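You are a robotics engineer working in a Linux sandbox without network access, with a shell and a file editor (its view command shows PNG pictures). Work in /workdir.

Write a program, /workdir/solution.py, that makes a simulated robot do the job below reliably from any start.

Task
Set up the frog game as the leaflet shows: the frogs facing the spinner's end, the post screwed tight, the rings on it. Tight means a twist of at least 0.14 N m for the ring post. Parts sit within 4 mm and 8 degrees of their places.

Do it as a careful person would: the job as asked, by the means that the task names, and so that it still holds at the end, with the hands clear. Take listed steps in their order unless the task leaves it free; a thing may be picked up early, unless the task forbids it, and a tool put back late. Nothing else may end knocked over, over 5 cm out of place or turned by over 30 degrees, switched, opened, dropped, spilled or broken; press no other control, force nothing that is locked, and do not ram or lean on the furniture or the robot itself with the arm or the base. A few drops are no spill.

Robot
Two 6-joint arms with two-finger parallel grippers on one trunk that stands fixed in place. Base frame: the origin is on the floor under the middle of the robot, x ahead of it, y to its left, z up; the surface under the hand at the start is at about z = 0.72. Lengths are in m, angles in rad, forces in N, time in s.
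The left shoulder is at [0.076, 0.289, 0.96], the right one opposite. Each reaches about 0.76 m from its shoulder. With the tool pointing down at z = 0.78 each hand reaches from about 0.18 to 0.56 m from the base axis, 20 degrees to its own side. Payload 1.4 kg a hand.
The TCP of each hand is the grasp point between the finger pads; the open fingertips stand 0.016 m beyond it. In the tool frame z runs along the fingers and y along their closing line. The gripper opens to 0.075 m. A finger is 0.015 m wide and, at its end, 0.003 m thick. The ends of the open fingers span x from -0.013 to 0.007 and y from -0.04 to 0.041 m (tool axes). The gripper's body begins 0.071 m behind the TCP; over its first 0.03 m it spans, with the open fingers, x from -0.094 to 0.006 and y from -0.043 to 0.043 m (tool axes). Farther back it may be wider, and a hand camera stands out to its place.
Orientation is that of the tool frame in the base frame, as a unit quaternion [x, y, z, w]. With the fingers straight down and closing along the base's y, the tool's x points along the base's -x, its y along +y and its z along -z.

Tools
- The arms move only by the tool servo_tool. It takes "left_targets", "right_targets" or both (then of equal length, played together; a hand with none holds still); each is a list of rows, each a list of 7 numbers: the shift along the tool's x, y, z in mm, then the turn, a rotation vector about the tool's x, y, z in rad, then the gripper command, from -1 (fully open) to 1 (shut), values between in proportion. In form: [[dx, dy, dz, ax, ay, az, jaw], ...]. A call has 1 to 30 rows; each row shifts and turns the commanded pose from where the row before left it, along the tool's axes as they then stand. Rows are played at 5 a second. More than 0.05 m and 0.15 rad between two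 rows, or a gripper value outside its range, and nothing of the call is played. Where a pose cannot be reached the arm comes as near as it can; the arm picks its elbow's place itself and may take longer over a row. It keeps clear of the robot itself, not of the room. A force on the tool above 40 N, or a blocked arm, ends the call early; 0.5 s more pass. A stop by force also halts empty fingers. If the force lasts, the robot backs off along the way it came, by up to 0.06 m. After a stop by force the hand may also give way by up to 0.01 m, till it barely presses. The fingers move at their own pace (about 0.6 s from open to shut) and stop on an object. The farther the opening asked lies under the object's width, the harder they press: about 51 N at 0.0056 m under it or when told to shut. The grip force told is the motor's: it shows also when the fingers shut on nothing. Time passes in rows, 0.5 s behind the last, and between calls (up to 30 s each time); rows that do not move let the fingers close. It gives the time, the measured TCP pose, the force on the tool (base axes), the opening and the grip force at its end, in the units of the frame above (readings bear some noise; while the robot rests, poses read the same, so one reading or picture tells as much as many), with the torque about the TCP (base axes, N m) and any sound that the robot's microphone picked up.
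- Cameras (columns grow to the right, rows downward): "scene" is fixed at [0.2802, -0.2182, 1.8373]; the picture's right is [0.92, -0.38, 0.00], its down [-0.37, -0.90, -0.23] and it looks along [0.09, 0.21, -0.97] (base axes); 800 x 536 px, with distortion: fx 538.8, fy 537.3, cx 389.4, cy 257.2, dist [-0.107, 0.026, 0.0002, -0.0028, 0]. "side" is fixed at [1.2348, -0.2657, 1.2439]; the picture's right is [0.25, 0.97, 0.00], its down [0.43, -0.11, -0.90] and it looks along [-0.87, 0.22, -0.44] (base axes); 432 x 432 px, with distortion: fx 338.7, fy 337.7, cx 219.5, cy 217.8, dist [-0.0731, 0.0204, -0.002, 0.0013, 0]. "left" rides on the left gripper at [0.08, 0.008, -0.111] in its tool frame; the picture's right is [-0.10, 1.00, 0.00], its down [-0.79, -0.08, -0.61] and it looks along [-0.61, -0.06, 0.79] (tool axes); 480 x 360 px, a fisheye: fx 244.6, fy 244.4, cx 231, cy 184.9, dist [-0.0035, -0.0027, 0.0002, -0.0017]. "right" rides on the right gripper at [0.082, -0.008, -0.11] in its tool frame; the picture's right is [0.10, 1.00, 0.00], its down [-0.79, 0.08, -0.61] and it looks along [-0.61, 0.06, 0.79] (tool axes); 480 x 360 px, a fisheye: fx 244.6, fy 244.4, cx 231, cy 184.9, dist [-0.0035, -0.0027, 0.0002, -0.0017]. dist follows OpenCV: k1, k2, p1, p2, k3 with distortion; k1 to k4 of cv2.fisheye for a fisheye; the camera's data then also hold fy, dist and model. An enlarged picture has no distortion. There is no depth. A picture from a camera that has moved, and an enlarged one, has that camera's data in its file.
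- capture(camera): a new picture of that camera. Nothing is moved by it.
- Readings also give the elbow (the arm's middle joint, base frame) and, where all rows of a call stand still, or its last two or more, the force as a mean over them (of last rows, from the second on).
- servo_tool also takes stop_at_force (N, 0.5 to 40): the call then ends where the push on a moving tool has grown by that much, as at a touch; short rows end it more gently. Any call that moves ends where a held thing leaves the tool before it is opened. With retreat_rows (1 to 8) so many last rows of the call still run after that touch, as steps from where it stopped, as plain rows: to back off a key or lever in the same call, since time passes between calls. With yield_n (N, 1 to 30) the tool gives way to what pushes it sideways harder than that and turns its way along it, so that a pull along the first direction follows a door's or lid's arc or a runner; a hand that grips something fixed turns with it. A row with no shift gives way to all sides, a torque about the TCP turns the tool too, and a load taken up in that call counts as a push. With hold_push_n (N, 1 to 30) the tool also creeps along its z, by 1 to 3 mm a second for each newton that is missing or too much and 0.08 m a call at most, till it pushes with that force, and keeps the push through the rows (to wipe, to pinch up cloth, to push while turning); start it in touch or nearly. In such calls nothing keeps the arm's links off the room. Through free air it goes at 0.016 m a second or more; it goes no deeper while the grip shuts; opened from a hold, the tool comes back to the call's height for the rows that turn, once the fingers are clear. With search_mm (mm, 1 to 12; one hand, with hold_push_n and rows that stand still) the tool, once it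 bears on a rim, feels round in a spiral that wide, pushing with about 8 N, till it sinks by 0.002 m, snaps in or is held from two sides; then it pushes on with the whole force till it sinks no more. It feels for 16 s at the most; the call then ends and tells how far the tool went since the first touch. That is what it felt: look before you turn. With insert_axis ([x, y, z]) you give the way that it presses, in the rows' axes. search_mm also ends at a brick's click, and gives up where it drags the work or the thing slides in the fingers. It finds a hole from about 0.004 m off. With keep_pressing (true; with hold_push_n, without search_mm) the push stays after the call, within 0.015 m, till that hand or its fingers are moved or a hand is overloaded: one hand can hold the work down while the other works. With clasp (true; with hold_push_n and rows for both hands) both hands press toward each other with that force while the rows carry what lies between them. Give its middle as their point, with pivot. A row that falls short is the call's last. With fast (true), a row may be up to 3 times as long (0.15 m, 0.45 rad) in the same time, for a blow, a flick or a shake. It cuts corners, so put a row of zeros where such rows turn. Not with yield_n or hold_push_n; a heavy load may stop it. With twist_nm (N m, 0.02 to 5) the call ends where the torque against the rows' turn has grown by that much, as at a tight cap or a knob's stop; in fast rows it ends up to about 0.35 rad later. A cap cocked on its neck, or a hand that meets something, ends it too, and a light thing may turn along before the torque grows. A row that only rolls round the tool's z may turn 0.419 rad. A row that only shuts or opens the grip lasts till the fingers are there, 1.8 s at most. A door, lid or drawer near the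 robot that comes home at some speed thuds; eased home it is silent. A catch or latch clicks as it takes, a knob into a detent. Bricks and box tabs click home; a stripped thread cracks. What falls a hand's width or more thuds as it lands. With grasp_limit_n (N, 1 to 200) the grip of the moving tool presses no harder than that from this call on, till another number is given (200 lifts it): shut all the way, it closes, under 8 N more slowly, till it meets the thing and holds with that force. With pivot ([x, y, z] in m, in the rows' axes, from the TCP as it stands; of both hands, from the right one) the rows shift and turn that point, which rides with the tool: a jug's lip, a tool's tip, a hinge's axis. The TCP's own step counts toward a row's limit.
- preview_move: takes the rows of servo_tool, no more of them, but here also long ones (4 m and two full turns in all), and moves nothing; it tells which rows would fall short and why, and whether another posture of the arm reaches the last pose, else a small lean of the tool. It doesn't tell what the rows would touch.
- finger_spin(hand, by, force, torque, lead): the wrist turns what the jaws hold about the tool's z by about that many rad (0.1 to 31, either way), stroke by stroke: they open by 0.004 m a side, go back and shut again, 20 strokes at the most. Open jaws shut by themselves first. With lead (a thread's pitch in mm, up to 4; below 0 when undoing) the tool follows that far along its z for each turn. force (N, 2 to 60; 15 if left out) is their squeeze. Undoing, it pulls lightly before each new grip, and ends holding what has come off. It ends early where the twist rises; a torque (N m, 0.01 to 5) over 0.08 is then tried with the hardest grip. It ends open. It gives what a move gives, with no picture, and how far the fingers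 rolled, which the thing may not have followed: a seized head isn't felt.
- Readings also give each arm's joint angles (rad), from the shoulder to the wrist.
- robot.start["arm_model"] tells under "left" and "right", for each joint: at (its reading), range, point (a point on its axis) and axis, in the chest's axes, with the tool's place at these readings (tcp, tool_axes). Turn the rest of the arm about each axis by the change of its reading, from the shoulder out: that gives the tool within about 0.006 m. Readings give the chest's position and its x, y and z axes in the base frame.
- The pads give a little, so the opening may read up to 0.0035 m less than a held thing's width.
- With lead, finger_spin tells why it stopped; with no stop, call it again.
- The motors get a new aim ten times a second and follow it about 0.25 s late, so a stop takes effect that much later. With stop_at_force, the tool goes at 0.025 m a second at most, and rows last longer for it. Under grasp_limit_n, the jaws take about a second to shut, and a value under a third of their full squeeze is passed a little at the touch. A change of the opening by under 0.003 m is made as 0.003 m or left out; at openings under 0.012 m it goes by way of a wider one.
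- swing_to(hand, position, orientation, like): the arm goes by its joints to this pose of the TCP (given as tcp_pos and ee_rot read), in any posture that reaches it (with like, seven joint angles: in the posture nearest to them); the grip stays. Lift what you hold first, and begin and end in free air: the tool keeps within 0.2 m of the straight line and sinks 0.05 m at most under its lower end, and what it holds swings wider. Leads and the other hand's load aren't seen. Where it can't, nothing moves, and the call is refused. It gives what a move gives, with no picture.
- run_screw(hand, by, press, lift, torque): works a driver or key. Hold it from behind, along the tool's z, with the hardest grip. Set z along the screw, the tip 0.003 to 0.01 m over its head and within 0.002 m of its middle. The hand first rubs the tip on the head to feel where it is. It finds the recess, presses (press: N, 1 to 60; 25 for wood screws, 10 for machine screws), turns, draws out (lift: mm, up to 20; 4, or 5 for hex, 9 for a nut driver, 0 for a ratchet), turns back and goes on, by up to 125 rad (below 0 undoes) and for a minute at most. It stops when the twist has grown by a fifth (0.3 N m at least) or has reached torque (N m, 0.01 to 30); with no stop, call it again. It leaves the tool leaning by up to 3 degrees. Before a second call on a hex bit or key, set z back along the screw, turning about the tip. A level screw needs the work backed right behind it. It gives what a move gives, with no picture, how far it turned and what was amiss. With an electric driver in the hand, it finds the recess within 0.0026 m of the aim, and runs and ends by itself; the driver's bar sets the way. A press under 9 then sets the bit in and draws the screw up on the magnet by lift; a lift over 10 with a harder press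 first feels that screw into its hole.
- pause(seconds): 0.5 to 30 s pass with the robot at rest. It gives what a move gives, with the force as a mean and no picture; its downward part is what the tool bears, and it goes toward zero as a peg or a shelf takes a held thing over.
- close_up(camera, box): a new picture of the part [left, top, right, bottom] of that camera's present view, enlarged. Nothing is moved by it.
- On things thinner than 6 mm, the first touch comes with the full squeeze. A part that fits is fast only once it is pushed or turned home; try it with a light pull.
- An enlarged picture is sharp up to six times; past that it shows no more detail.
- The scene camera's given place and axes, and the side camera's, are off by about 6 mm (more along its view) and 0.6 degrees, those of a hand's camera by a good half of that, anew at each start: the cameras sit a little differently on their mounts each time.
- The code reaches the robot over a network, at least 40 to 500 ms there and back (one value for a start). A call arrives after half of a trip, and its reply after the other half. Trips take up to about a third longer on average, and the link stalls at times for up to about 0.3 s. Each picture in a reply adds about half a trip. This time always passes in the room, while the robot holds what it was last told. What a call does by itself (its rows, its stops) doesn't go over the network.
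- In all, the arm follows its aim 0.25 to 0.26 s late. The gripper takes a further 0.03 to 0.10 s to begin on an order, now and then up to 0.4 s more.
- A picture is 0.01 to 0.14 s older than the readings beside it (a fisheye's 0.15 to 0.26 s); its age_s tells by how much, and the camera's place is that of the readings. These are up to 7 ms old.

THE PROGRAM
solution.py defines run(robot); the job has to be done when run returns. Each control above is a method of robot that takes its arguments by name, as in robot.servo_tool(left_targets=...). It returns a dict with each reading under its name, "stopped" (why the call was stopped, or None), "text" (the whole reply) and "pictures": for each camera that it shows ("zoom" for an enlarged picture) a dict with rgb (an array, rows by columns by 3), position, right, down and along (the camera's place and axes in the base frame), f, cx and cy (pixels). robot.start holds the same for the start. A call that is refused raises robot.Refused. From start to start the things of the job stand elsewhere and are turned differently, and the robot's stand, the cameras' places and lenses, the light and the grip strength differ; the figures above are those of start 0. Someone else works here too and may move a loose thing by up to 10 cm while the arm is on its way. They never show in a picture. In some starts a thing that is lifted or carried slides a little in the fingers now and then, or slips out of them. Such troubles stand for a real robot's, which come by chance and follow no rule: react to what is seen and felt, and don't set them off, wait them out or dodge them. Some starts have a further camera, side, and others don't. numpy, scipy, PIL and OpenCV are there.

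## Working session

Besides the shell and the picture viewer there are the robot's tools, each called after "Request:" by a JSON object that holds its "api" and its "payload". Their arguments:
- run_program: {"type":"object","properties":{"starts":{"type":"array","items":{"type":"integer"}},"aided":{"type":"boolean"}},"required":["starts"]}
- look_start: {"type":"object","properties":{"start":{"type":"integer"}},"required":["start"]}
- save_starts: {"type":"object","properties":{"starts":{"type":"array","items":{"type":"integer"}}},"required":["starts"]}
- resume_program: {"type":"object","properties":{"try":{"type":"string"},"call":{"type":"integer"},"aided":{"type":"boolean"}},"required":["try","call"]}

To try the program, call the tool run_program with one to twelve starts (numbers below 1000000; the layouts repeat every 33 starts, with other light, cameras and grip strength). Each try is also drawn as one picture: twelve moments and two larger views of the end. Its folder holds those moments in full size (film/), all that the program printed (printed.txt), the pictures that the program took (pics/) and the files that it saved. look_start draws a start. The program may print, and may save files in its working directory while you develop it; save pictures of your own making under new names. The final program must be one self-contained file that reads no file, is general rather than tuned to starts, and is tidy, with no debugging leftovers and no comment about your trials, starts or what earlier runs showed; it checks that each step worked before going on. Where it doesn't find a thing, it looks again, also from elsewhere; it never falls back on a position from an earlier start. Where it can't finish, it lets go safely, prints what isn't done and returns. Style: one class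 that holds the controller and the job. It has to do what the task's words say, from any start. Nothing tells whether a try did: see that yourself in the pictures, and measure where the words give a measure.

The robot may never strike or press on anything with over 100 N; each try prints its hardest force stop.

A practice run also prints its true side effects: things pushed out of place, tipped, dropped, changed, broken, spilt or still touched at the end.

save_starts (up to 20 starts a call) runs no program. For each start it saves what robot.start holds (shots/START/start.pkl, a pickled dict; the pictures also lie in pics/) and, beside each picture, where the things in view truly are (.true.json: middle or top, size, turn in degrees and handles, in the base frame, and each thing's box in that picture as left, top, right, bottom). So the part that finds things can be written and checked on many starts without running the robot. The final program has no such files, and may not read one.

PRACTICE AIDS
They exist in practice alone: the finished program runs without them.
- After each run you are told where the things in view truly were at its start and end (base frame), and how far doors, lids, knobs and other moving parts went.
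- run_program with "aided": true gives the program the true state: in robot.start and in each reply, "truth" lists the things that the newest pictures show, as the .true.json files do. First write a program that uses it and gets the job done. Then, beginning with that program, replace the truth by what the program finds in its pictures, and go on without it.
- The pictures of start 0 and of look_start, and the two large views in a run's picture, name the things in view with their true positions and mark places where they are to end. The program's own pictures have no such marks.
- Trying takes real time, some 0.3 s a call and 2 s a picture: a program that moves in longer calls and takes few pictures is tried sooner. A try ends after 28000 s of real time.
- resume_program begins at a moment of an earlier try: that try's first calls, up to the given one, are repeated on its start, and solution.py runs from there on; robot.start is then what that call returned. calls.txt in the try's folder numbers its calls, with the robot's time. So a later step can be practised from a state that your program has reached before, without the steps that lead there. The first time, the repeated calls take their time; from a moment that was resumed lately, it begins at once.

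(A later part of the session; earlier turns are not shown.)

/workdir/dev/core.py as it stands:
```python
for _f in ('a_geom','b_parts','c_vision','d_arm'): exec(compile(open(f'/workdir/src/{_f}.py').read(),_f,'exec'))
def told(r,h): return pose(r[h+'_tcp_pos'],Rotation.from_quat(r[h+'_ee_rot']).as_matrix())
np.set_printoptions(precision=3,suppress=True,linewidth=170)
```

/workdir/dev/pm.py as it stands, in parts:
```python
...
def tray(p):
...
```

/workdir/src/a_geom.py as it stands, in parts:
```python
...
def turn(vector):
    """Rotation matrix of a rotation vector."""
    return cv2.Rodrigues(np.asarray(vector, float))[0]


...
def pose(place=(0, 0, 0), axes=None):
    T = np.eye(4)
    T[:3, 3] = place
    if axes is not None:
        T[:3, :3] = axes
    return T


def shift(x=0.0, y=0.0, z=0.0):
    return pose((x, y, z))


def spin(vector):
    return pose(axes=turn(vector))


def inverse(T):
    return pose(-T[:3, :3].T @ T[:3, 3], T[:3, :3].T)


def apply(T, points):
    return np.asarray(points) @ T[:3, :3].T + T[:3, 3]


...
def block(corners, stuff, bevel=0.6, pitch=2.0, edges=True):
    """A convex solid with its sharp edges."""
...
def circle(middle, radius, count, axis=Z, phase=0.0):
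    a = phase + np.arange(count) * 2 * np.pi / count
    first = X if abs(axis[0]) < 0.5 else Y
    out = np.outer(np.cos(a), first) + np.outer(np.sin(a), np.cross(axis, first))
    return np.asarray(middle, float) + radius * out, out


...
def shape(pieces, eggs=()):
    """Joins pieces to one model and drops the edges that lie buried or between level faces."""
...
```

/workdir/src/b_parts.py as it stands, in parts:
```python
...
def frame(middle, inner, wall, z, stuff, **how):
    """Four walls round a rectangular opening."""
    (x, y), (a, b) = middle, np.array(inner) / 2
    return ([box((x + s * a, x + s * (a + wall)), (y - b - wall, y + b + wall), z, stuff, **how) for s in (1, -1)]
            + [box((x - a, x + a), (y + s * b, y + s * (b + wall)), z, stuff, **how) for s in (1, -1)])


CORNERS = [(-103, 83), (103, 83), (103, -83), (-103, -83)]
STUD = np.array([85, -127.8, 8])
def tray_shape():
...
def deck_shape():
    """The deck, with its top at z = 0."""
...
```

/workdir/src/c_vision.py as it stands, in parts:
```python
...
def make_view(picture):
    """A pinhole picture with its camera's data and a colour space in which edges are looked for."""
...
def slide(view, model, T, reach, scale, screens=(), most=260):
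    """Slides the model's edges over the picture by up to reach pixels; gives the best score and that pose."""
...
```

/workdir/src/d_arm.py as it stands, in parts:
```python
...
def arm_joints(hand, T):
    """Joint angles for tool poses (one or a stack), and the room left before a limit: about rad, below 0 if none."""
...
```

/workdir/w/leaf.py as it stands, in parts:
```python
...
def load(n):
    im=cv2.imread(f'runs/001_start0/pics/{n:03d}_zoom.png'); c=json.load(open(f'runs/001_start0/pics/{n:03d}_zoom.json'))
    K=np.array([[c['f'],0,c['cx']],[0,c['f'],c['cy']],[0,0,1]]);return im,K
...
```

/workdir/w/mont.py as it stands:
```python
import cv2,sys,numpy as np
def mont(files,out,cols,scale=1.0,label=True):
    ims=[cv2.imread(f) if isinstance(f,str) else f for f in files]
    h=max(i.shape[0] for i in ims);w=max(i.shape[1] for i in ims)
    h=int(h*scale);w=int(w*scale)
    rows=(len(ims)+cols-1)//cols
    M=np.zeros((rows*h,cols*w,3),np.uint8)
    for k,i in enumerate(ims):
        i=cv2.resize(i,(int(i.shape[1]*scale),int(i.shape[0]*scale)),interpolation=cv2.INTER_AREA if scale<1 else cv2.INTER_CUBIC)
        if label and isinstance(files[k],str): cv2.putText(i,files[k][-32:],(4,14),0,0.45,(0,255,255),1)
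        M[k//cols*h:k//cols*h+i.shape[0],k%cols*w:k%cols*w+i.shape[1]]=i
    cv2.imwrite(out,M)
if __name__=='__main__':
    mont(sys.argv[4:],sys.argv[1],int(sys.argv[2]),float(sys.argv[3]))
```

View /workdir/w/m1.png

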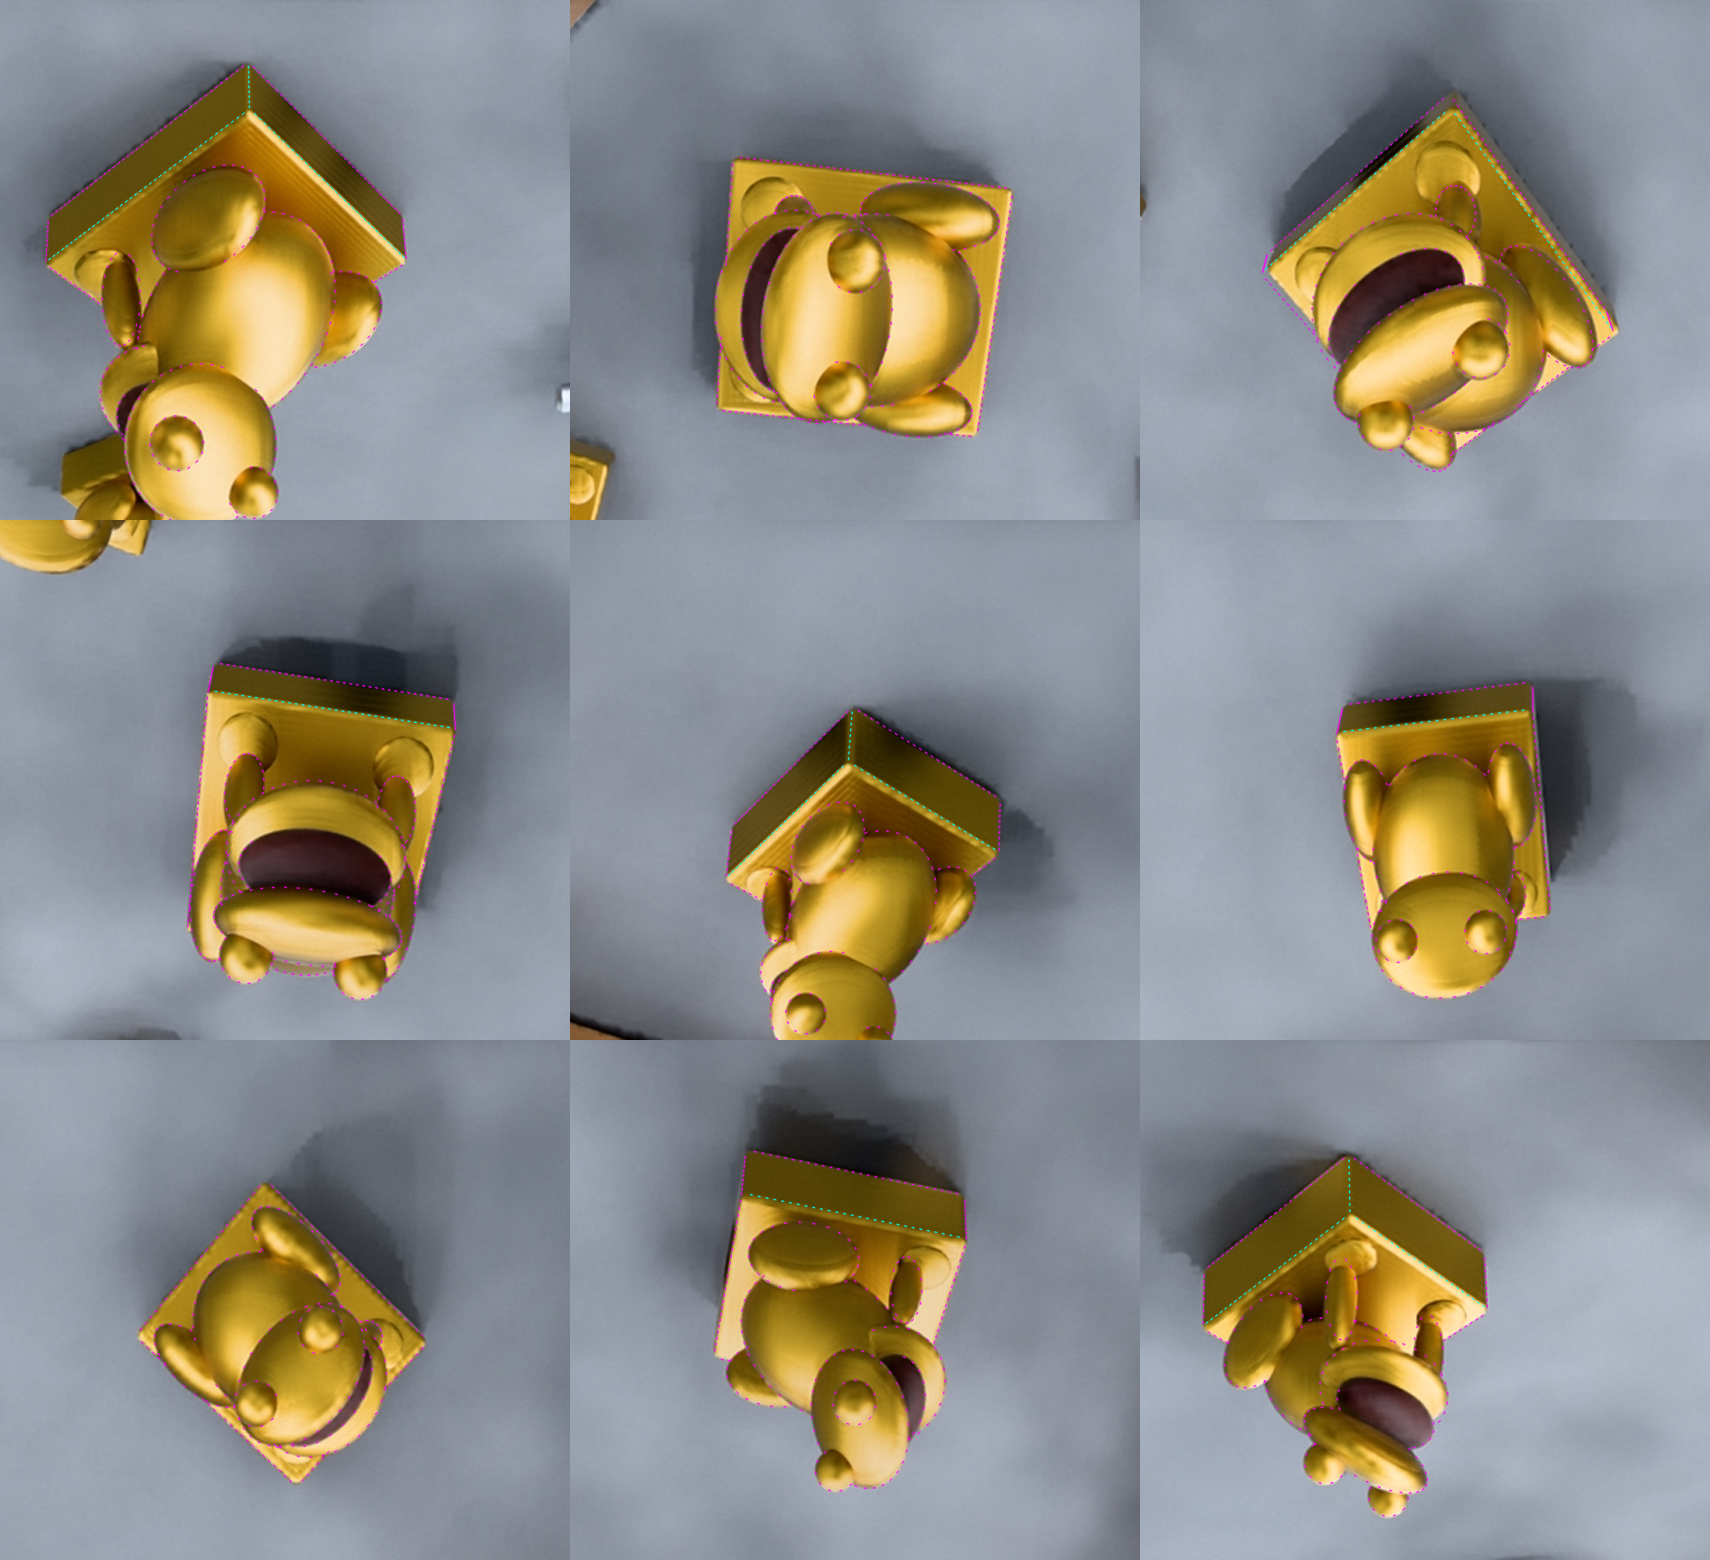

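```bash
cd /workdir; cat >> src/b_parts.py <<'E'

DIVIDER = [(-91, 0), (91, 0), (91, 44), (-91, 44)]
SIDE_BOARD = [(-65, 0), (65, 0), (65, 75), (40, 75), (-65, 36)]
BACK_BOARD = [(s * x, z) for s in (1, -1) for x, z in ((85, 0), (85, 82), (72, 96.8), (52, 106.7), (27, 113), (0, 115))]
RACKED = [('divider', 76), ('divider', 38), ('side board', 0), ('side board', -38), ('back board', -76)]
BOARDS = {'divider': (DIVIDER, 'blue'), 'side board': (SIDE_BOARD, 'red'), 'back board': (BACK_BOARD, 'yellow')}
LEG_SLOTS = (-78, -26, 26, 78)


def board_pieces(name, y=0, z=0):
    profile, stuff = BOARDS[name]
    return [block(sorted({(a, y + side, z + b) for a, b in profile for side in (-3, 3)}), stuff, pitch=2.5)]


def rack_pieces():
    return [box((-55, 55), (-90, 90), (0, 6), 'pale', pitch=4)] + [
        box((s * 43, s * 55), (y + t * 3.4, y + t * 9.2), (6, 28), 'pale', pitch=4)
        for _, y in RACKED for s in (1, -1) for t in (1, -1)]


def leg_pieces(x=0, z=0):
    return [box((x - 9, x + 9), (-9, 9), (z, z + 80), 'wood', pitch=1.5),
            rod((x, 0, z + 80), (x, 0, z + 88), 3.9, 'brass')]


def leg_rack_pieces():
    return [box((-98, 98), (-20, 20), (0, 5), 'pale', pitch=3)] + [
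        wall for x in LEG_SLOTS for wall in frame((x, 0), (22, 22), 5, (5, 22), 'pale', pitch=3)]


def frog_shape(width, depth):
    """A frog that faces -y."""
    eggs = [((0, 1.3, 10.2), (10.8, 14.1, 9), -31, 'brass'), ((0, -4.2, 25.5), (10.8, 9.4, 4), -47, 'brass'),
            ((0, -7.9, 17.4), (10.4, 9.1, 4.2), 6, 'brass'), ((0, -8.6, 21.2), (8.7, 5.2, 3.9), -10, 'mouth')]
    for s in (1, -1):
        eggs += [((s * 6.5, -2.2, 29.6), (3, 3, 3), 0, 'brass'), ((s * 11, 6.8, 5.4), (3.6, 8.3, 6.1), 18, 'brass'),
                 ((s * 9.3, -9.1, 6), (2.3, 2.3, 7.1), 0, 'brass')]
    scale = width / 30
    return shape([box((-width / 2, width / 2), (-depth / 2, depth / 2), (0, 12), 'brass', pitch=1.3)],
                 [(np.array(middle) * scale + 12 * Z, np.array(radii) * scale, lean, stuff)
                  for middle, radii, lean, stuff in eggs])


def spinner_shape():
    """The spinner about its middle, with the axle along x."""
    paddle = np.array(list(itertools.product((-15, 15), (-13.9, 13.9), (-1, 1))))
    return shape([rod(-27 * X, 27 * X, 3, 'steel', pitch=1)]
                 + [rim(s * 27 * X, 3, 'steel', axis=s * X, bevel=0.5) for s in (1, -1)]
                 + [block(paddle @ turn(X * s * 45 * DEG), 'steel', bevel=0.4, pitch=1.5) for s in (1, -1)])


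def ring_shape():
    outer, inner = circle((0, 0, 0), 14.5, 12)[0], circle((0, 0, 1.2), 7.2, 12)[0]
    pieces = [block([*outer[[k - 1, k]], *inner[[k - 1, k]], *(outer[[k - 1, k]] + 9 * Z),
                     *(inner[[k - 1, k]] + 6.6 * Z)], 'brass', edges=False) for k in range(12)]
    for s in (1, -1):
        pieces += [rim(Z * (4.5 + s * 4.5), 14.5, 'brass', axis=s * Z, pitch=1.5),
                   rim(Z * (4.5 + s * 4.5), -8.15, 'brass', axis=s * Z, slope=1, pitch=2.5),
                   rim(Z * (4.5 + s * 3.3), -7, 'brass', axis=s * Z, pitch=1.5)]
    return shape(pieces)


def post_shape():
    foot = circle((0, 0, 0), 13.9, 6)[0]
    return shape([block(np.r_[foot, foot + 16 * Z], 'steel', bevel=0, pitch=1.2),
                  rod(16 * Z, 60 * Z, 6, 'steel'), rim(60 * Z, 6, 'steel', bevel=0.6, pitch=1.2)])


# ---------------------------------------------------------------- the hand; lengths in mm along the tool's axes

FINGER = [(16, 6.0, -5.0, 0.0, 2.3), (8, 6.5, -14.3, 0.1, 3.6), (-2, 7.2, -22.5, 0.35, 5.0),
          (-12, 7.9, -29.2, 0.6, 6.1), (-22, 8.6, -36.6, 0.85, 9.5), (-34, 9.4, -45.4, 1.15, 14.0),
          (-46, 10.2, -53.1, 1.45, 18.5)]
PAD = np.array([0.0, 0.0, 10.0])
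TIP_CORNERS = np.array([[6.0, 0.0, 16.0], [-6.0, 0.0, 16.0]])


def finger_pieces(side, gap_mm):
    """One finger as the hand's camera sees it; a row of FINGER is z, near x, far x, inner y and outer y."""
    cuts = [[(x, side * (gap_mm / 2 + y), z) for x in (near, far) for y in (inner, outer)]
            for z, near, far, inner, outer in FINGER]
    return [block(a + b, 'black', bevel=0, pitch=1.2) for a, b in zip(cuts, cuts[1:])]


def fingers_shape(gap_mm):
    model = shape(finger_pieces(1, gap_mm) + finger_pieces(-1, gap_mm))
    rows = model.rows
    model.rows = rows[((np.abs(rows[:, 5]) > 0.2) & (rows[:, 2] > -30 * MM)) | (rows[:, 2] > 14 * MM)]
    return model


def hand_points(hand):
    """Points round the hand (m), the way each goes as the jaws open, and the room that each wants under it."""
    rows = []
    for z in (16, 11, 5, -1, -8, -15, -22, -29, -36, -43, -50):
        share = (16 - z) / 66
        xs = np.linspace(6 + 4 * share, -6 - 88 * share, 2 + int(share * 5))
        rows += [(x, s * y, z, s, 3 * share) for s in (1, -1) for y in (0, 3 + 20 * share)
                 for x in (xs if y else xs[[0, -1]])]
    rows += [(x, y, -52, 0, 6) for x in np.linspace(12, -98, 7) for y in (-18, -6, 6, 18)]
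    rows += [(x, s * y, z, 0, 6) for x in np.linspace(12, -98, 7) for s in (1, -1) for y, z in ((34, -56), (48, -62))]
    rows += [(x, y, z, 0, 6) for x in (12, -98) for y in (-46, -30, -15, 0, 15, 30, 46) for z in (-75, -100)]
    rows += [(88 + x, 8 * SIDE[hand] + y, -117 + z, 0, 6) for y in (-14, -5, 5, 14)
             for x, z in ((19, 0), (10, 10), (0, 19), (-10, 10), (-19, 0), (10, -10), (0, -19))]
    rows += [(x, 8 * SIDE[hand] + y, -110, 0, 6) for x in range(0, 70, 11) for y in (-5, 5)]
    rows += [(*p, 0, 6) for z, radius in ((-135, 42), (-175, 60)) for p in circle((-44, 0, z), radius, 14)[0]]
    rows = np.array(rows, float)
    return Record(points=rows[:, :3] * MM, opening=np.outer(rows[:, 3] / 2, Y), margin=rows[:, 4] * MM)
E
cat > src/e_kinds.py <<'E'
# ---------------------------------------------------------------- kinds of parts: symmetry, rests and grips

def turns(axis, count):
    return [spin(axis * 2 * np.pi * k / count) for k in range(count)]


def grips(place, closing, width, tilts, down=-Z, floor=None, cost=0.0, spare=16):
    """Tool poses that pinch a part at place (mm), tilted about the closing line by degrees toward the camera.

    With floor, the lowest corner of the fingertips is put at that height. spare is the extra opening.
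    """
    found = []
    for y, tilt in itertools.product((closing, -closing), tilts):
        axes = np.array([np.cross(y, down), y, down]).T @ turn(-Y * tilt * DEG)
        at = np.asarray(place, float) - axes @ PAD
        if floor is not None:
            at[2] = floor - (TIP_CORNERS @ axes[2]).min()
        found.append((pose(at * MM, axes), width * MM, min(width + spare, 75) * MM, cost))
    return found


def inside(model, points):
    depth = np.maximum.reduceat(points @ model.planes[:, :3].T + model.planes[:, 3], model.starts, axis=1)
    return depth.min(1) < -0.8 * MM


def make_kind(name, model, stuff, holds=(), symmetry=(np.eye(4),), rests=(np.eye(4),), **more):
    """A kind of part. Grips in which the hand would run into the part itself are left out."""
    hands = [hand_points(hand) for hand in HANDS]
    holds = [hold for hold in holds if not any(
        inside(model, apply(hold[0], hand.points + hand.opening * hold[1])).any() for hand in hands)]
    columns = [np.array(column) for column in zip(*holds)] or [None] * 4
    middle = (model.low + model.high) / 2
    return Record(name=name, model=model, stuff=stuff, symmetry=np.array(symmetry), rests=rests, middle=middle,
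                  radius=np.linalg.norm((model.corners - middle)[:, :2], axis=1).max(),
                  grips=columns[0], widths=columns[1], openings=columns[2], costs=columns[3], **more)


def make_kinds():
    tilts = range(-30, 81, 8)
    tops = {'divider': [(x, 34) for x in range(-75, 76, 25)],
            'side board': [(-52, 30), (-30, 38), (-5, 47), (20, 57), (45, 63)],
            'back board': [(s * x, z) for s in (1, -1) for x, z in ((10, 102), (40, 97), (62, 88), (73, 72))]}
    kinds = [make_kind(name, shape(board_pieces(name)), BOARDS[name][1],
                       [g for x, z in places for g in grips((x, 0, z), Y, 6, tilts, cost=(x / 90) ** 2)],
                       turns(Z, 1 if name == 'side board' else 2)) for name, places in tops.items()]
    for name, width, depth in (('large frog', 44, 50), ('small frog', 30, 34)):
        kinds.append(make_kind(name, frog_shape(width, depth), 'brass',
                               grips((0, 0, 0), X, width, tilts, floor=4.5)
                               + grips((0, 0, 0), Y, depth, tilts, floor=4.5, cost=0.2)))
    kinds += [
        make_kind('leg', shape(leg_pieces()), 'wood',
                  grips((0, 0, 58), X, 18, tilts) + grips((0, 0, 58), Y, 18, tilts), turns(Z, 4)),
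        make_kind('spinner', spinner_shape(), 'steel', grips((0, 0, 0), X, 54, range(0, 360, 10), spare=14),
                  [a @ b for a in turns(X, 36) for b in turns(Z, 2)], [shift(z=10.5 * MM)]),
        make_kind('ring', ring_shape(), 'brass',
                  [g for S in turns(Z, 24)[:12] for g in grips((0, 0, 0), S[:3, 0], 29, range(-24, 50, 8), floor=0.8)],
                  turns(Z, 24)),
        make_kind('post', post_shape(), 'steel',
                  [g for S in turns(Z, 12)[:6] for z in (32, 48) for g in grips((0, 0, z), S[:3, 0], 12,
                                                                              range(-80, 81, 10), spare=20)],
                  turns(Z, 12), [shift(z=12 * MM) @ spin(X * np.pi / 2), np.eye(4)]),
        make_kind('deck', deck_shape(), 'green', grips((0, -48, 11), X, 45, tilts)),
        make_kind('tray', tray_shape(), 'wood'),
        make_kind('rack', shape(rack_pieces()), 'pale'),
        make_kind('leg rack', shape(leg_rack_pieces()), 'pale', symmetry=turns(Z, 2))]
    return {kind.name: kind for kind in kinds}


# ---------------------------------------------------------------- heights over the table

TABLE, CELL = 0.72, 2 * MM
MAP_LOW, MAP_SIZE = np.array([0.0, -0.8]), np.array([500, 800])
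BERTHS = (2 * MM, 5 * MM, 11 * MM)


def relief(model, T):
    """The top of a model at T: the first map cell under it and the heights from there on."""
    corners = apply(T, model.corners)
    first = np.clip(((corners[:, :2].min(0) - MAP_LOW) / CELL).astype(int) - 1, 0, MAP_SIZE - 1)
    last = np.clip(((corners[:, :2].max(0) - MAP_LOW) / CELL).astype(int) + 2, first + 1, MAP_SIZE)
    grid = np.stack(np.meshgrid(*map(np.arange, first, last), indexing='ij'), -1)
    back = inverse(T)
    feet = apply(back, np.c_[(grid.reshape(-1, 2) + 0.5) * CELL + MAP_LOW, np.zeros(grid.size // 2)])
    up = back[:3, 2]
    rate = model.planes[:, :3] @ up + 1e-9
    cut = -(feet @ model.planes[:, :3].T + model.planes[:, 3] - 0.3 * MM) / rate
    enter = np.maximum.reduceat(np.where(rate < 0, cut, 0), model.starts, axis=1)
    leave = np.minimum.reduceat(np.where(rate > 0, cut, 2), model.starts, axis=1)
    top = np.where(enter < leave, leave, 0).max(1)
    for middle, axes, _ in model.eggs:
        p, d = np.linalg.solve(axes, (feet - middle).T).T, np.linalg.solve(axes, up)
        root = (p @ d) ** 2 - (d @ d) * (np.sum(p * p, 1) - 1)
        top = np.maximum(top, np.where(root > 0, (np.sqrt(np.abs(root)) - p @ d) / (d @ d), 0))
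    return first, top.reshape(grid.shape[:2]).astype(np.float32)


def height_maps(reliefs):
    """Heights of all things, widened by each of the BERTHS."""
    heights = np.full(MAP_SIZE, TABLE, np.float32)
    for (i, j), top in reliefs:
        part = heights[i:i + top.shape[0], j:j + top.shape[1]]
        np.maximum(part, top, out=part)
    sizes = [2 * int(round(berth / CELL + 0.01)) + 1 for berth in BERTHS]
    return [cv2.dilate(heights, cv2.getStructuringElement(cv2.MORPH_ELLIPSE, (n, n))) for n in sizes]


def headroom(maps, points):
    """How far points lie over each of the height maps."""
    cells = np.clip(((points[..., :2] - MAP_LOW) / CELL).astype(int), 0, MAP_SIZE - 1)
    index = cells[..., 0] * MAP_SIZE[1] + cells[..., 1]
    return np.array([points[..., 2] - heights.ravel()[index] for heights in maps])


E
sed -i "s/for _f in ('a_geom','b_parts','c_vision','d_arm')/for _f in ('a_geom','b_parts','c_vision','d_arm','e_kinds')/" dev/core.py
cat > w/feas.py <<'E'
import sys,json,time;sys.path.insert(0,'/workdir/dev')
from fit import *
t=time.time();K=make_kinds();print(time.time()-t,{k:None if v.grips is None else len(v.grips) for k,v in K.items()})
HP={h:hand_points(h) for h in HANDS}
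def rate(h,tools,openings,lift,maps):
    room=np.minimum(arm_joints(h,tools)[1],arm_joints(h,shift(z=lift)@tools)[1])
    cost=np.full(len(tools),np.inf);ok=np.flatnonzero(room>0.05)
    if len(ok):
        H=HP[h];P=(H.points+H.opening*openings[ok,None,None])@tools[ok,:3,:3].transpose(0,2,1)+tools[ok,None,:3,3]
        free=(headroom(maps,P)-H.margin).min(-1)>0
        cost[ok]=np.where(free[0],1.5*~free[1]+0.4*~free[2]+0.2/room[ok]+(1+tools[ok,2,2])*2,np.inf)
    return cost,room
def world(s):
    T=json.load(open(f'shots/{s}/pics/000_scene.true.json'))['things'];W=[]
    for t in T:
        n=t['name'];k=[b for a,b in(('deck','deck'),('divider','divider'),('side','side board'),('back','back board'),('leg','leg'),('large','large frog'),('small','small frog'),('spinner','spinner'),('ring','ring')) if a in n][0]
        z=t['foot_top_z'][0]+{'deck':.008,'spinner':.0105}.get(k,0)
        W.append(Record(kind=K[k],T=pose([*t['centre'][:2],z],turn(Z*t['yaw']*DEG))))
    red=max([w for w in W if w.kind.name=='side board'],key=lambda w:w.T[1,3]);W.append(Record(kind=K['rack'],T=shift(z=-.006)@red.T))
    legs=[w.T for w in W if w.kind.name=='leg'];W.append(Record(kind=K['leg rack'],T=pose([*np.mean([l[:2,3] for l in legs],0),.72],legs[0][:3,:3])))
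    d=[w for w in W if w.kind.name=='deck'][0];W.append(Record(kind=K['tray'],T=pose([*TR[s],.72],turn(Z*-np.pi/2))))
    return W
try:TR=pickle.load(open('w/trays.pkl','rb'))
except Exception:
    TR={}
    for s in range(12):
        c=pickle.load(open(f'shots/{s}/start.pkl','rb'))['pictures']['scene'];Km=np.array([[c['f'],0,c['cx']],[0,c['fy'],c['cy']],[0,0,1]]);K2=np.array([[c['f']*2,0,c['cx']*2],[0,c['f']*2,c['cy']*2],[0,0,1]])
        m1,m2=cv2.initUndistortRectifyMap(Km,np.array(c['dist'],float),None,K2,(1600,1072),cv2.CV_32FC1)
        v=make_view({**c,'rgb':cv2.remap(c['rgb'],m1,m2,cv2.INTER_CUBIC),'f':c['f']*2,'cx':c['cx']*2,'cy':c['cy']*2})
        d=[t for t in json.load(open(f'shots/{s}/pics/000_scene.true.json'))['things'] if 'deck' in t['name']][0]['centre']
        W=pose([d[0]-.015,d[1]-.295,.72],turn(Z*-np.pi/2));sc,U=slide(v,K['tray'].model,inverse(v.told)@W,50,2);U=v.told@U
        TR[s]=U[:2,3]+(U[:2,3]-v.told[:2,3])*(U[2,3]-.72)/(v.told[2,3]-U[2,3]);print(s,round(sc,2),TR[s],TR[s]-d[:2])
    pickle.dump(TR,open('w/trays.pkl','wb'))
def at(x,y,z,a=0):return pose(np.array([x,y,z])*MM,turn(Z*a*DEG))
STEPS=[('divider',at(s*32,0,8,90),.04) for s in(-1,1)]+[('leg',at(x,y,8),.04) for x,y in CORNERS]+[('deck',at(0,0,96),.03),('large frog',at(0,36,98),.03),('small frog',at(-60,40,98),.03),('small frog',at(60,40,98),.03),('spinner',at(0,-48,114.4),.03),('back board',at(0,85,96),.032),('side board',at(-103,0,96,90),.025),('side board',at(103,0,96,90),.025),('ring',at(*STUD[:2],40),.04)]
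if __name__=='__main__':
  pull=np.array([float(a) for a in sys.argv[1:4]]) if len(sys.argv)>3 else np.zeros(3)
  for s in range(12):
    W=world(s);tray=W[-1];tray.T=pose(tray.T[:3,3]+[*pull[:2]*MM,0],turn(Z*pull[2]*DEG)@tray.T[:3,:3]);out=[]
    for w in W:w.done=False;w.rel=relief(w.kind.model,w.T)
    for name,G,lift in STEPS:
        k=K[name];G=tray.T@G;best=(np.inf,None,'');fl=''
        for w in [w for w in W if w.kind is k and not w.done]:
            maps=height_maps([o.rel for o in W if o is not w])
            for h in HANDS:
                a,_=rate(h,w.T@k.grips,k.openings,.04,maps)
                b,_=rate(h,(G@k.symmetry[:,None]@k.grips).reshape(-1,4,4),np.tile(k.widths+.006,len(k.symmetry)),lift,maps);b=b.reshape(len(k.symmetry),-1).min(0)
                c=a+b+k.costs;i=np.argmin(c)
                if np.isfinite(a).any():fl+=h[0]
                if np.isfinite(b).any():fl+=h[0].upper()
                if c[i]<best[0] or best[1] is None:best=(c[i],w,f'{h[0]}{c[i]:.0f}/{np.degrees(np.arccos(-(w.T@k.grips[i])[2,2])):.0f}')
        out.append(name[:2]+':'+(best[2] if np.isfinite(best[0]) else '['+''.join(sorted(set(fl)))+']'))
        w=best[1];w.T=G;w.done=True;w.rel=relief(k.model,G)
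    print(s,tray.T[:2,3].round(2),' '.join(out))
E
export OMP_NUM_THREADS=1; time python3 w/feas.py
```

```text
1.2206284999847412 {'divider': 196, 'side board': 134, 'back board': 212, 'large frog': 56, 'small frog': 56, 'leg': 56, 'spinner': 72, 'ring': 240, 'post': 396, 'deck': 25, 'tray': None, 'rack': None, 'leg rack': None}
0 0.4 [ 0.457 -0.005] [-0.017 -0.299]
1 0.21 [0.443 0.059] [-0.063 -0.289]
2 0.3 [0.515 0.089] [-0.041 -0.326]
3 0.24 [0.418 0.105] [-0.034 -0.279]
4 0.28 [0.493 0.096] [-0.048 -0.32 ]
5 0.21 [0.516 0.158] [-0.044 -0.278]
6 0.4 [ 0.507 -0.   ] [-0.042 -0.32 ]
7 0.24 [0.518 0.153] [-0.014 -0.322]
8 0.3 [0.461 0.103] [-0.034 -0.311]
9 0.43 [0.45  0.003] [-0.04  -0.287]
10 0.25 [0.511 0.054] [-0.031 -0.253]
11 0.41 [ 0.565 -0.005] [-0.011 -0.275]
0 [ 0.46 -0.  ] di:r1/18 di:r1/18 le:l1/26 le:r1/34 le:l1/26 le:l1/2 de:l1/18 la:r3/26 sm:r2/50 sm:[LRr] sp:r1/20 ba:r3/58 si:r2/34 si:r1/18 ri:r1/24
1 [0.44 0.06] di:r1/34 di:r1/26 le:l1/18 le:r1/34 le:l1/10 le:l1/2 de:l1/10 la:r2/34 sm:[LRlr] sm:r2/26 sp:r1/0 ba:r3/58 si:r2/50 si:r1/26 ri:r1/8
2 [0.51 0.09] di:r2/42 di:r2/50 le:l1/26 le:r2/50 le:l1/18 le:l1/10 de:l1/18 la:r2/50 sm:l3/34 sm:r2/42 sp:r2/0 ba:r6/74 si:r6/66 si:r1/34 ri:r1/8
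3 [0.42 0.11] di:r1/34 di:r1/18 le:l1/10 le:l1/26 le:l1/2 le:l1/6 de:l1/10 la:r2/42 sm:l1/18 sm:l2/18 sp:r1/0 ba:r3/58 si:l3/50 si:r1/18 ri:r1/8
4 [0.49 0.1 ] di:r2/42 di:r1/34 le:l1/26 le:l2/42 le:l1/10 le:l1/10 de:l1/18 la:r3/50 sm:[Lr] sm:r4/42 sp:r2/10 ba:r4/74 si:r5/66 si:r1/34 ri:r1/8
5 [0.52 0.16] di:l2/34 di:l2/42 le:l1/26 le:l2/34 le:l1/10 le:l1/10 de:l1/18 la:[Llr] sm:[Llr] sm:r3/50 sp:r2/10 ba:[lr] si:l2/50 si:r2/34 ri:r1/8
6 [ 0.51 -0.  ] di:r1/26 di:r1/26 le:l1/34 le:r3/50 le:l1/26 le:l1/10 de:l1/26 la:l2/42 sm:l2/34 sm:[LR] sp:r1/0 ba:r5/74 si:r2/42 si:r1/18 ri:r1/24
7 [0.52 0.15] di:l2/42 di:r2/42 le:l1/26 le:l2/42 le:l1/10 le:l1/10 de:l1/18 la:l1/26 sm:l3/34 sm:[LRr] sp:r5/10 ba:[lr] si:l3/58 si:r2/34 ri:r1/8
8 [0.46 0.1 ] di:l1/26 di:r1/26 le:l1/18 le:l1/34 le:l1/10 le:l1/2 de:l1/10 la:r3/42 sm:l2/34 sm:[LRr] sp:r1/10 ba:r4/66 si:l2/50 si:r1/18 ri:r1/8
9 [0.45 0.  ] di:r1/18 di:r1/18 le:l1/18 le:r1/34 le:l1/18 le:l1/2 de:l1/18 la:[LR] sm:[LRlr] sm:r2/18 sp:r1/20 ba:r3/58 si:r2/34 si:r1/18 ri:r1/24
10 [0.51 0.05] di:r2/34 di:r1/26 le:l1/26 le:l3/50 le:l1/18 le:l1/10 de:l1/18 la:r6/50 sm:l2/42 sm:r2/34 sp:r2/40 ba:r5/74 si:r3/58 si:r1/26 ri:l1/8
11 [ 0.57 -0.  ] di:r2/34 di:r2/34 le:l2/42 le:[Rlr] le:l2/42 le:l1/10 de:l1/34 la:[LRlr] sm:r4/50 sm:r2/42 sp:r2/40 ba:[r] si:r3/50 si:r2/42 ri:r1/24
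real	0m22.436s
user	0m19.189s
sys	0m4.252s
```

```bash
cd /workdir; wc -l src/* dev/* w/feas.py; cat src/a_geom.py; nproc
```

```text
    237 src/a_geom.py
    152 src/b_parts.py
    164 src/c_vision.py
     64 src/d_arm.py
    114 src/e_kinds.py
      0 dev/__pycache__
     46 dev/base.py
      3 dev/core.py
     54 dev/fit.py
     27 dev/kin0.py
     74 dev/pm.py
     54 w/feas.py
    989 total
"""Sets up the frog game with two soft arms, guided by edge models of the parts fitted to camera pictures."""
import itertools
from types import SimpleNamespace as Record

import cv2
import numpy as np
from scipy.spatial import ConvexHull
from scipy.spatial.transform import Rotation

MM = 0.001
DEG = np.pi / 180
X, Y, Z = np.eye(3)


# ---------------------------------------------------------------- poses

def turn(vector):
    """Rotation matrix of a rotation vector."""
    return cv2.Rodrigues(np.asarray(vector, float))[0]


def turn_of(matrix):
    return Rotation.from_matrix(matrix[:3, :3]).as_rotvec()


def pose(place=(0, 0, 0), axes=None):
    T = np.eye(4)
    T[:3, 3] = place
    if axes is not None:
        T[:3, :3] = axes
    return T


def shift(x=0.0, y=0.0, z=0.0):
    return pose((x, y, z))


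def spin(vector):
    return pose(axes=turn(vector))


def inverse(T):
    return pose(-T[:3, :3].T @ T[:3, 3], T[:3, :3].T)


def apply(T, points):
    return np.asarray(points) @ T[:3, :3].T + T[:3, 3]


def nudge(T, step):
    """T shifted by step[:3] and turned by step[3:], both along its own axes."""
    return T @ pose(step[:3], turn(step[3:]))


def gap(A, B):
    """The step that nudges A into B."""
    D = inverse(A) @ B
    return np.r_[D[:3, 3], turn_of(D)]


def blend(A, B, share):
    return nudge(A, gap(A, B) * share)


def unit(v):
    return v / (np.linalg.norm(v, axis=-1, keepdims=True) + 1e-12)


def wrap(angle, period=2 * np.pi):
    return (angle + period / 2) % period - period / 2


def heading(T):
    return np.arctan2(T[1, 0], T[0, 0])


def upright(T):
    return pose(T[:3, 3], turn(Z * heading(T)))


# ---------------------------------------------------------------- shapes (built in mm, kept in m)

def edge_rows(points, along, side_a, side_b, radius, stuff):
    """Edge samples: place, tangent, the normals of the two faces that meet there, rounding and material."""
    rows = np.zeros((len(points), 14))
    rows[:, 0:3], rows[:, 3:6], rows[:, 6:9], rows[:, 9:12] = points, along, side_a, side_b
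    rows[:, 12], rows[:, 13] = radius, STUFFS.index(stuff)
    return rows


def spaced(a, b, pitch):
    length = np.linalg.norm(b - a)
    count = max(1, int(round((length - 1.0) / pitch)))
    end = min(0.8 / length, 0.3)
    return a + (end + (1 - 2 * end) * (np.arange(count) + 0.5) / count)[:, None] * (b - a)


def block(corners, stuff, bevel=0.6, pitch=2.0, edges=True):
    """A convex solid with its sharp edges."""
    corners = np.asarray(corners, float)
    hull = ConvexHull(corners)
    planes = hull.equations[np.unique(hull.equations.round(4), axis=0, return_index=True)[1]]
    rows = []
    on = np.abs(corners @ planes[:, :3].T + planes[:, 3]) < 1e-3
    for i, j in itertools.combinations(range(len(planes)) if edges else (), 2):
        ends = corners[on[:, i] & on[:, j]]
        a, b = planes[i, :3], planes[j, :3]
        if len(ends) < 2 or a @ b > 0.9:
            continue
        along = unit(np.cross(a, b))
        ends = ends[np.argsort(ends @ along)]
        rows.append(edge_rows(spaced(ends[0], ends[-1], pitch) - bevel * (a + b) / (1 + a @ b),
                              along, a, b, bevel, stuff))
    return Record(planes=planes, corners=corners[hull.vertices], rows=rows, stuff=stuff)


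def box(x, y, z, stuff, **how):
    return block(list(itertools.product(x, y, z)), stuff, **how)


def circle(middle, radius, count, axis=Z, phase=0.0):
    a = phase + np.arange(count) * 2 * np.pi / count
    first = X if abs(axis[0]) < 0.5 else Y
    out = np.outer(np.cos(a), first) + np.outer(np.sin(a), np.cross(axis, first))
    return np.asarray(middle, float) + radius * out, out


def rim(middle, radius, stuff, axis=Z, slope=0.0, bevel=0.0, pitch=2.0):
    """A round edge between a flat face with normal axis and a wall; a negative radius makes it a hole's."""
    points, out = circle(middle, abs(radius) - np.sign(radius) * bevel,
                         max(10, int(2 * np.pi * abs(radius) / pitch)), axis)
    wall = unit(np.sign(radius) * out + slope * axis)
    rows = [edge_rows(points - bevel * axis, np.cross(axis, out), axis, wall, bevel, stuff)]
    return Record(planes=None, corners=None, rows=rows, stuff=stuff)


def rod(a, b, radius, stuff, pitch=1.5):
    """A cylinder, of which the two flanks are seen."""
    a, b = np.asarray(a, float), np.asarray(b, float)
    axis = unit(b - a)
    solid = block(np.r_[circle(a, radius, 12, axis)[0], circle(b, radius, 12, axis)[0]], stuff, edges=False)
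    solid.rows = [edge_rows(spaced(a, b, pitch), side * axis, 0, 0, radius, stuff) for side in (1, -1)]
    return solid


def shape(pieces, eggs=()):
    """Joins pieces to one model and drops the edges that lie buried or between level faces."""
    solids = [p for p in pieces if p.planes is not None]
    kept = []
    for piece in pieces:
        if not piece.rows:
            continue
        rows = np.concatenate(piece.rows)
        a, b, radius = rows[:, 6:9], rows[:, 9:12], rows[:, 12:13]
        sharp = rows[:, 0:3] + radius * (a + b) / (1 + np.sum(a * b, 1, keepdims=True))
        probes = [sharp + 0.2 * d for d in (a + b, a - b, b - a)]
        keep = np.ones(len(rows), bool)
        for other in solids:
            if other is piece or piece.planes is None:
                continue
            out, on_a, on_b = [(p @ other.planes[:, :3].T + other.planes[:, 3]).max(1) < 0 for p in probes]
            foot = out & (on_a != on_b) & (other.stuff != piece.stuff)
            keep &= foot | ~(out | on_a | on_b)
            wall = np.where(on_a[:, None], b, a)
            rows[foot, 0:3], rows[foot, 12] = sharp[foot], 0
            rows[foot, 6:9], rows[foot, 9:12] = wall[foot], 0
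        kept.append(rows[keep])
    rows = np.concatenate(kept) if kept else np.zeros((0, 14))
    rows[:, [0, 1, 2, 12]] *= MM
    planes = np.concatenate([s.planes for s in solids]) * [1, 1, 1, MM]
    eggs = [(np.asarray(middle) * MM, turn(X * lean * DEG) * np.asarray(radii) * MM, STUFFS.index(stuff))
            for middle, radii, lean, stuff in eggs]
    corners = np.concatenate([s.corners * MM for s in solids]
                             + [m + sign * A.T for m, A, _ in eggs for sign in (1, -1)])
    return Record(rows=rows, planes=planes, eggs=eggs, corners=corners,
                  starts=np.cumsum([0] + [len(s.planes) for s in solids[:-1]]),
                  low=corners.min(0), high=corners.max(0))


def hidden(model, points, eye, margin):
    """Which points the model, grown by margin, hides from the eye (all in the model's frame)."""
    result = np.zeros(len(points), bool)
    rays = eye - points
    with np.errstate(divide='ignore', invalid='ignore'):
        a, b = (model.low - 3 * MM - points) / rays, (model.high + 3 * MM - points) / rays
        near = np.maximum(np.minimum(a, b).max(1), 0) < np.minimum(np.maximum(a, b).min(1), 1)
    points, rays = points[near], rays[near]
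    height = points @ model.planes[:, :3].T + (model.planes[:, 3] - margin)
    rate = rays @ model.planes[:, :3].T + 1e-12
    cut = -height / rate
    enter = np.maximum.reduceat(np.where(rate < 0, cut, 0), model.starts, axis=1)
    leave = np.minimum.reduceat(np.where(rate > 0, cut, 1), model.starts, axis=1)
    hit = (np.maximum(enter, 0) < np.minimum(leave, 1)).any(1)
    for middle, axes, _ in model.eggs:
        squash = np.linalg.inv(axes).T
        p, d = (points - middle) @ squash, rays @ squash
        t = np.clip(-np.sum(p * d, 1) / np.sum(d * d, 1), 0, 1)
        hit |= np.linalg.norm(p + t[:, None] * d, axis=1) < 0.97
    result[near] = hit
    return result


def outline(model, eye):
    """The edges of a model that the eye sees: points, tangents, the way out of the solid, kind and material.

    Kind 0 is a crease between two faces in view, kind 1 an edge with something else behind or under it.
    """
    rows = model.rows
    middle, along, a, b, radius = rows[:, 0:3], rows[:, 3:6], rows[:, 6:9], rows[:, 9:12], rows[:, 12:13]
    view = unit(eye - middle)
    see_a, see_b = np.sum(view * a, 1), np.sum(view * b, 1)
    flank, foot = ~a.any(1), a.any(1) & ~b.any(1)
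    out = unit(np.cross(along, view))
    crease = (see_a > 0.04) & (see_b > 0.04)
    lead = np.where(crease[:, None], (b - a) * np.where(a[:, 2:] >= b[:, 2:], 1, -1), a + b)
    lead[foot] = a[foot]
    out *= np.where(np.sum(out * lead, 1) < 0, -1, 1)[:, None]
    shade = unit(a * (1 - a[:, 2:]) + b * (1 - b[:, 2:]))
    points = middle + radius * np.where(crease[:, None], shade, out)
    keep = (flank | (see_a > 0.04) | (see_b > 0.04)) & (np.abs(np.sum(view * along, 1)) < 0.97)
    parts = [(points[keep], along[keep], out[keep], ~crease[keep], rows[keep, 13].astype(int))]
    for centre, axes, stuff in model.eggs:
        e = np.linalg.solve(axes, eye - centre)
        far = np.linalg.norm(e)
        first = unit(np.cross(e, X + 0.3 * Y))
        t = np.linspace(0, 2 * np.pi, int(np.linalg.norm(axes) / MM * 2.2), endpoint=False)[:, None]
        ring = np.cos(t) * first + np.sin(t) * np.cross(e / far, first)
        ball = e / far ** 2 + ring * np.sqrt(1 - 1 / far ** 2)
        parts.append((centre + ball @ axes.T, unit(np.cross(e, ring) @ axes.T), unit(ball @ np.linalg.inv(axes)),
                      np.ones(len(t), bool), np.full(len(t), stuff)))
    points, along, out, kind, stuff = [np.concatenate(column) for column in zip(*parts)]
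    keep = ~hidden(model, points + unit(eye - points) * 0.5 * MM, eye, -0.3 * MM)
    return Record(points=points[keep], along=along[keep], out=out[keep], kind=kind[keep], stuff=stuff[keep])


STUFFS = ['wood', 'pale', 'green', 'blue', 'red', 'yellow', 'brass', 'mouth', 'steel', 'black', 'paper']

2wc: dev/__pycache__: Is a directory
```

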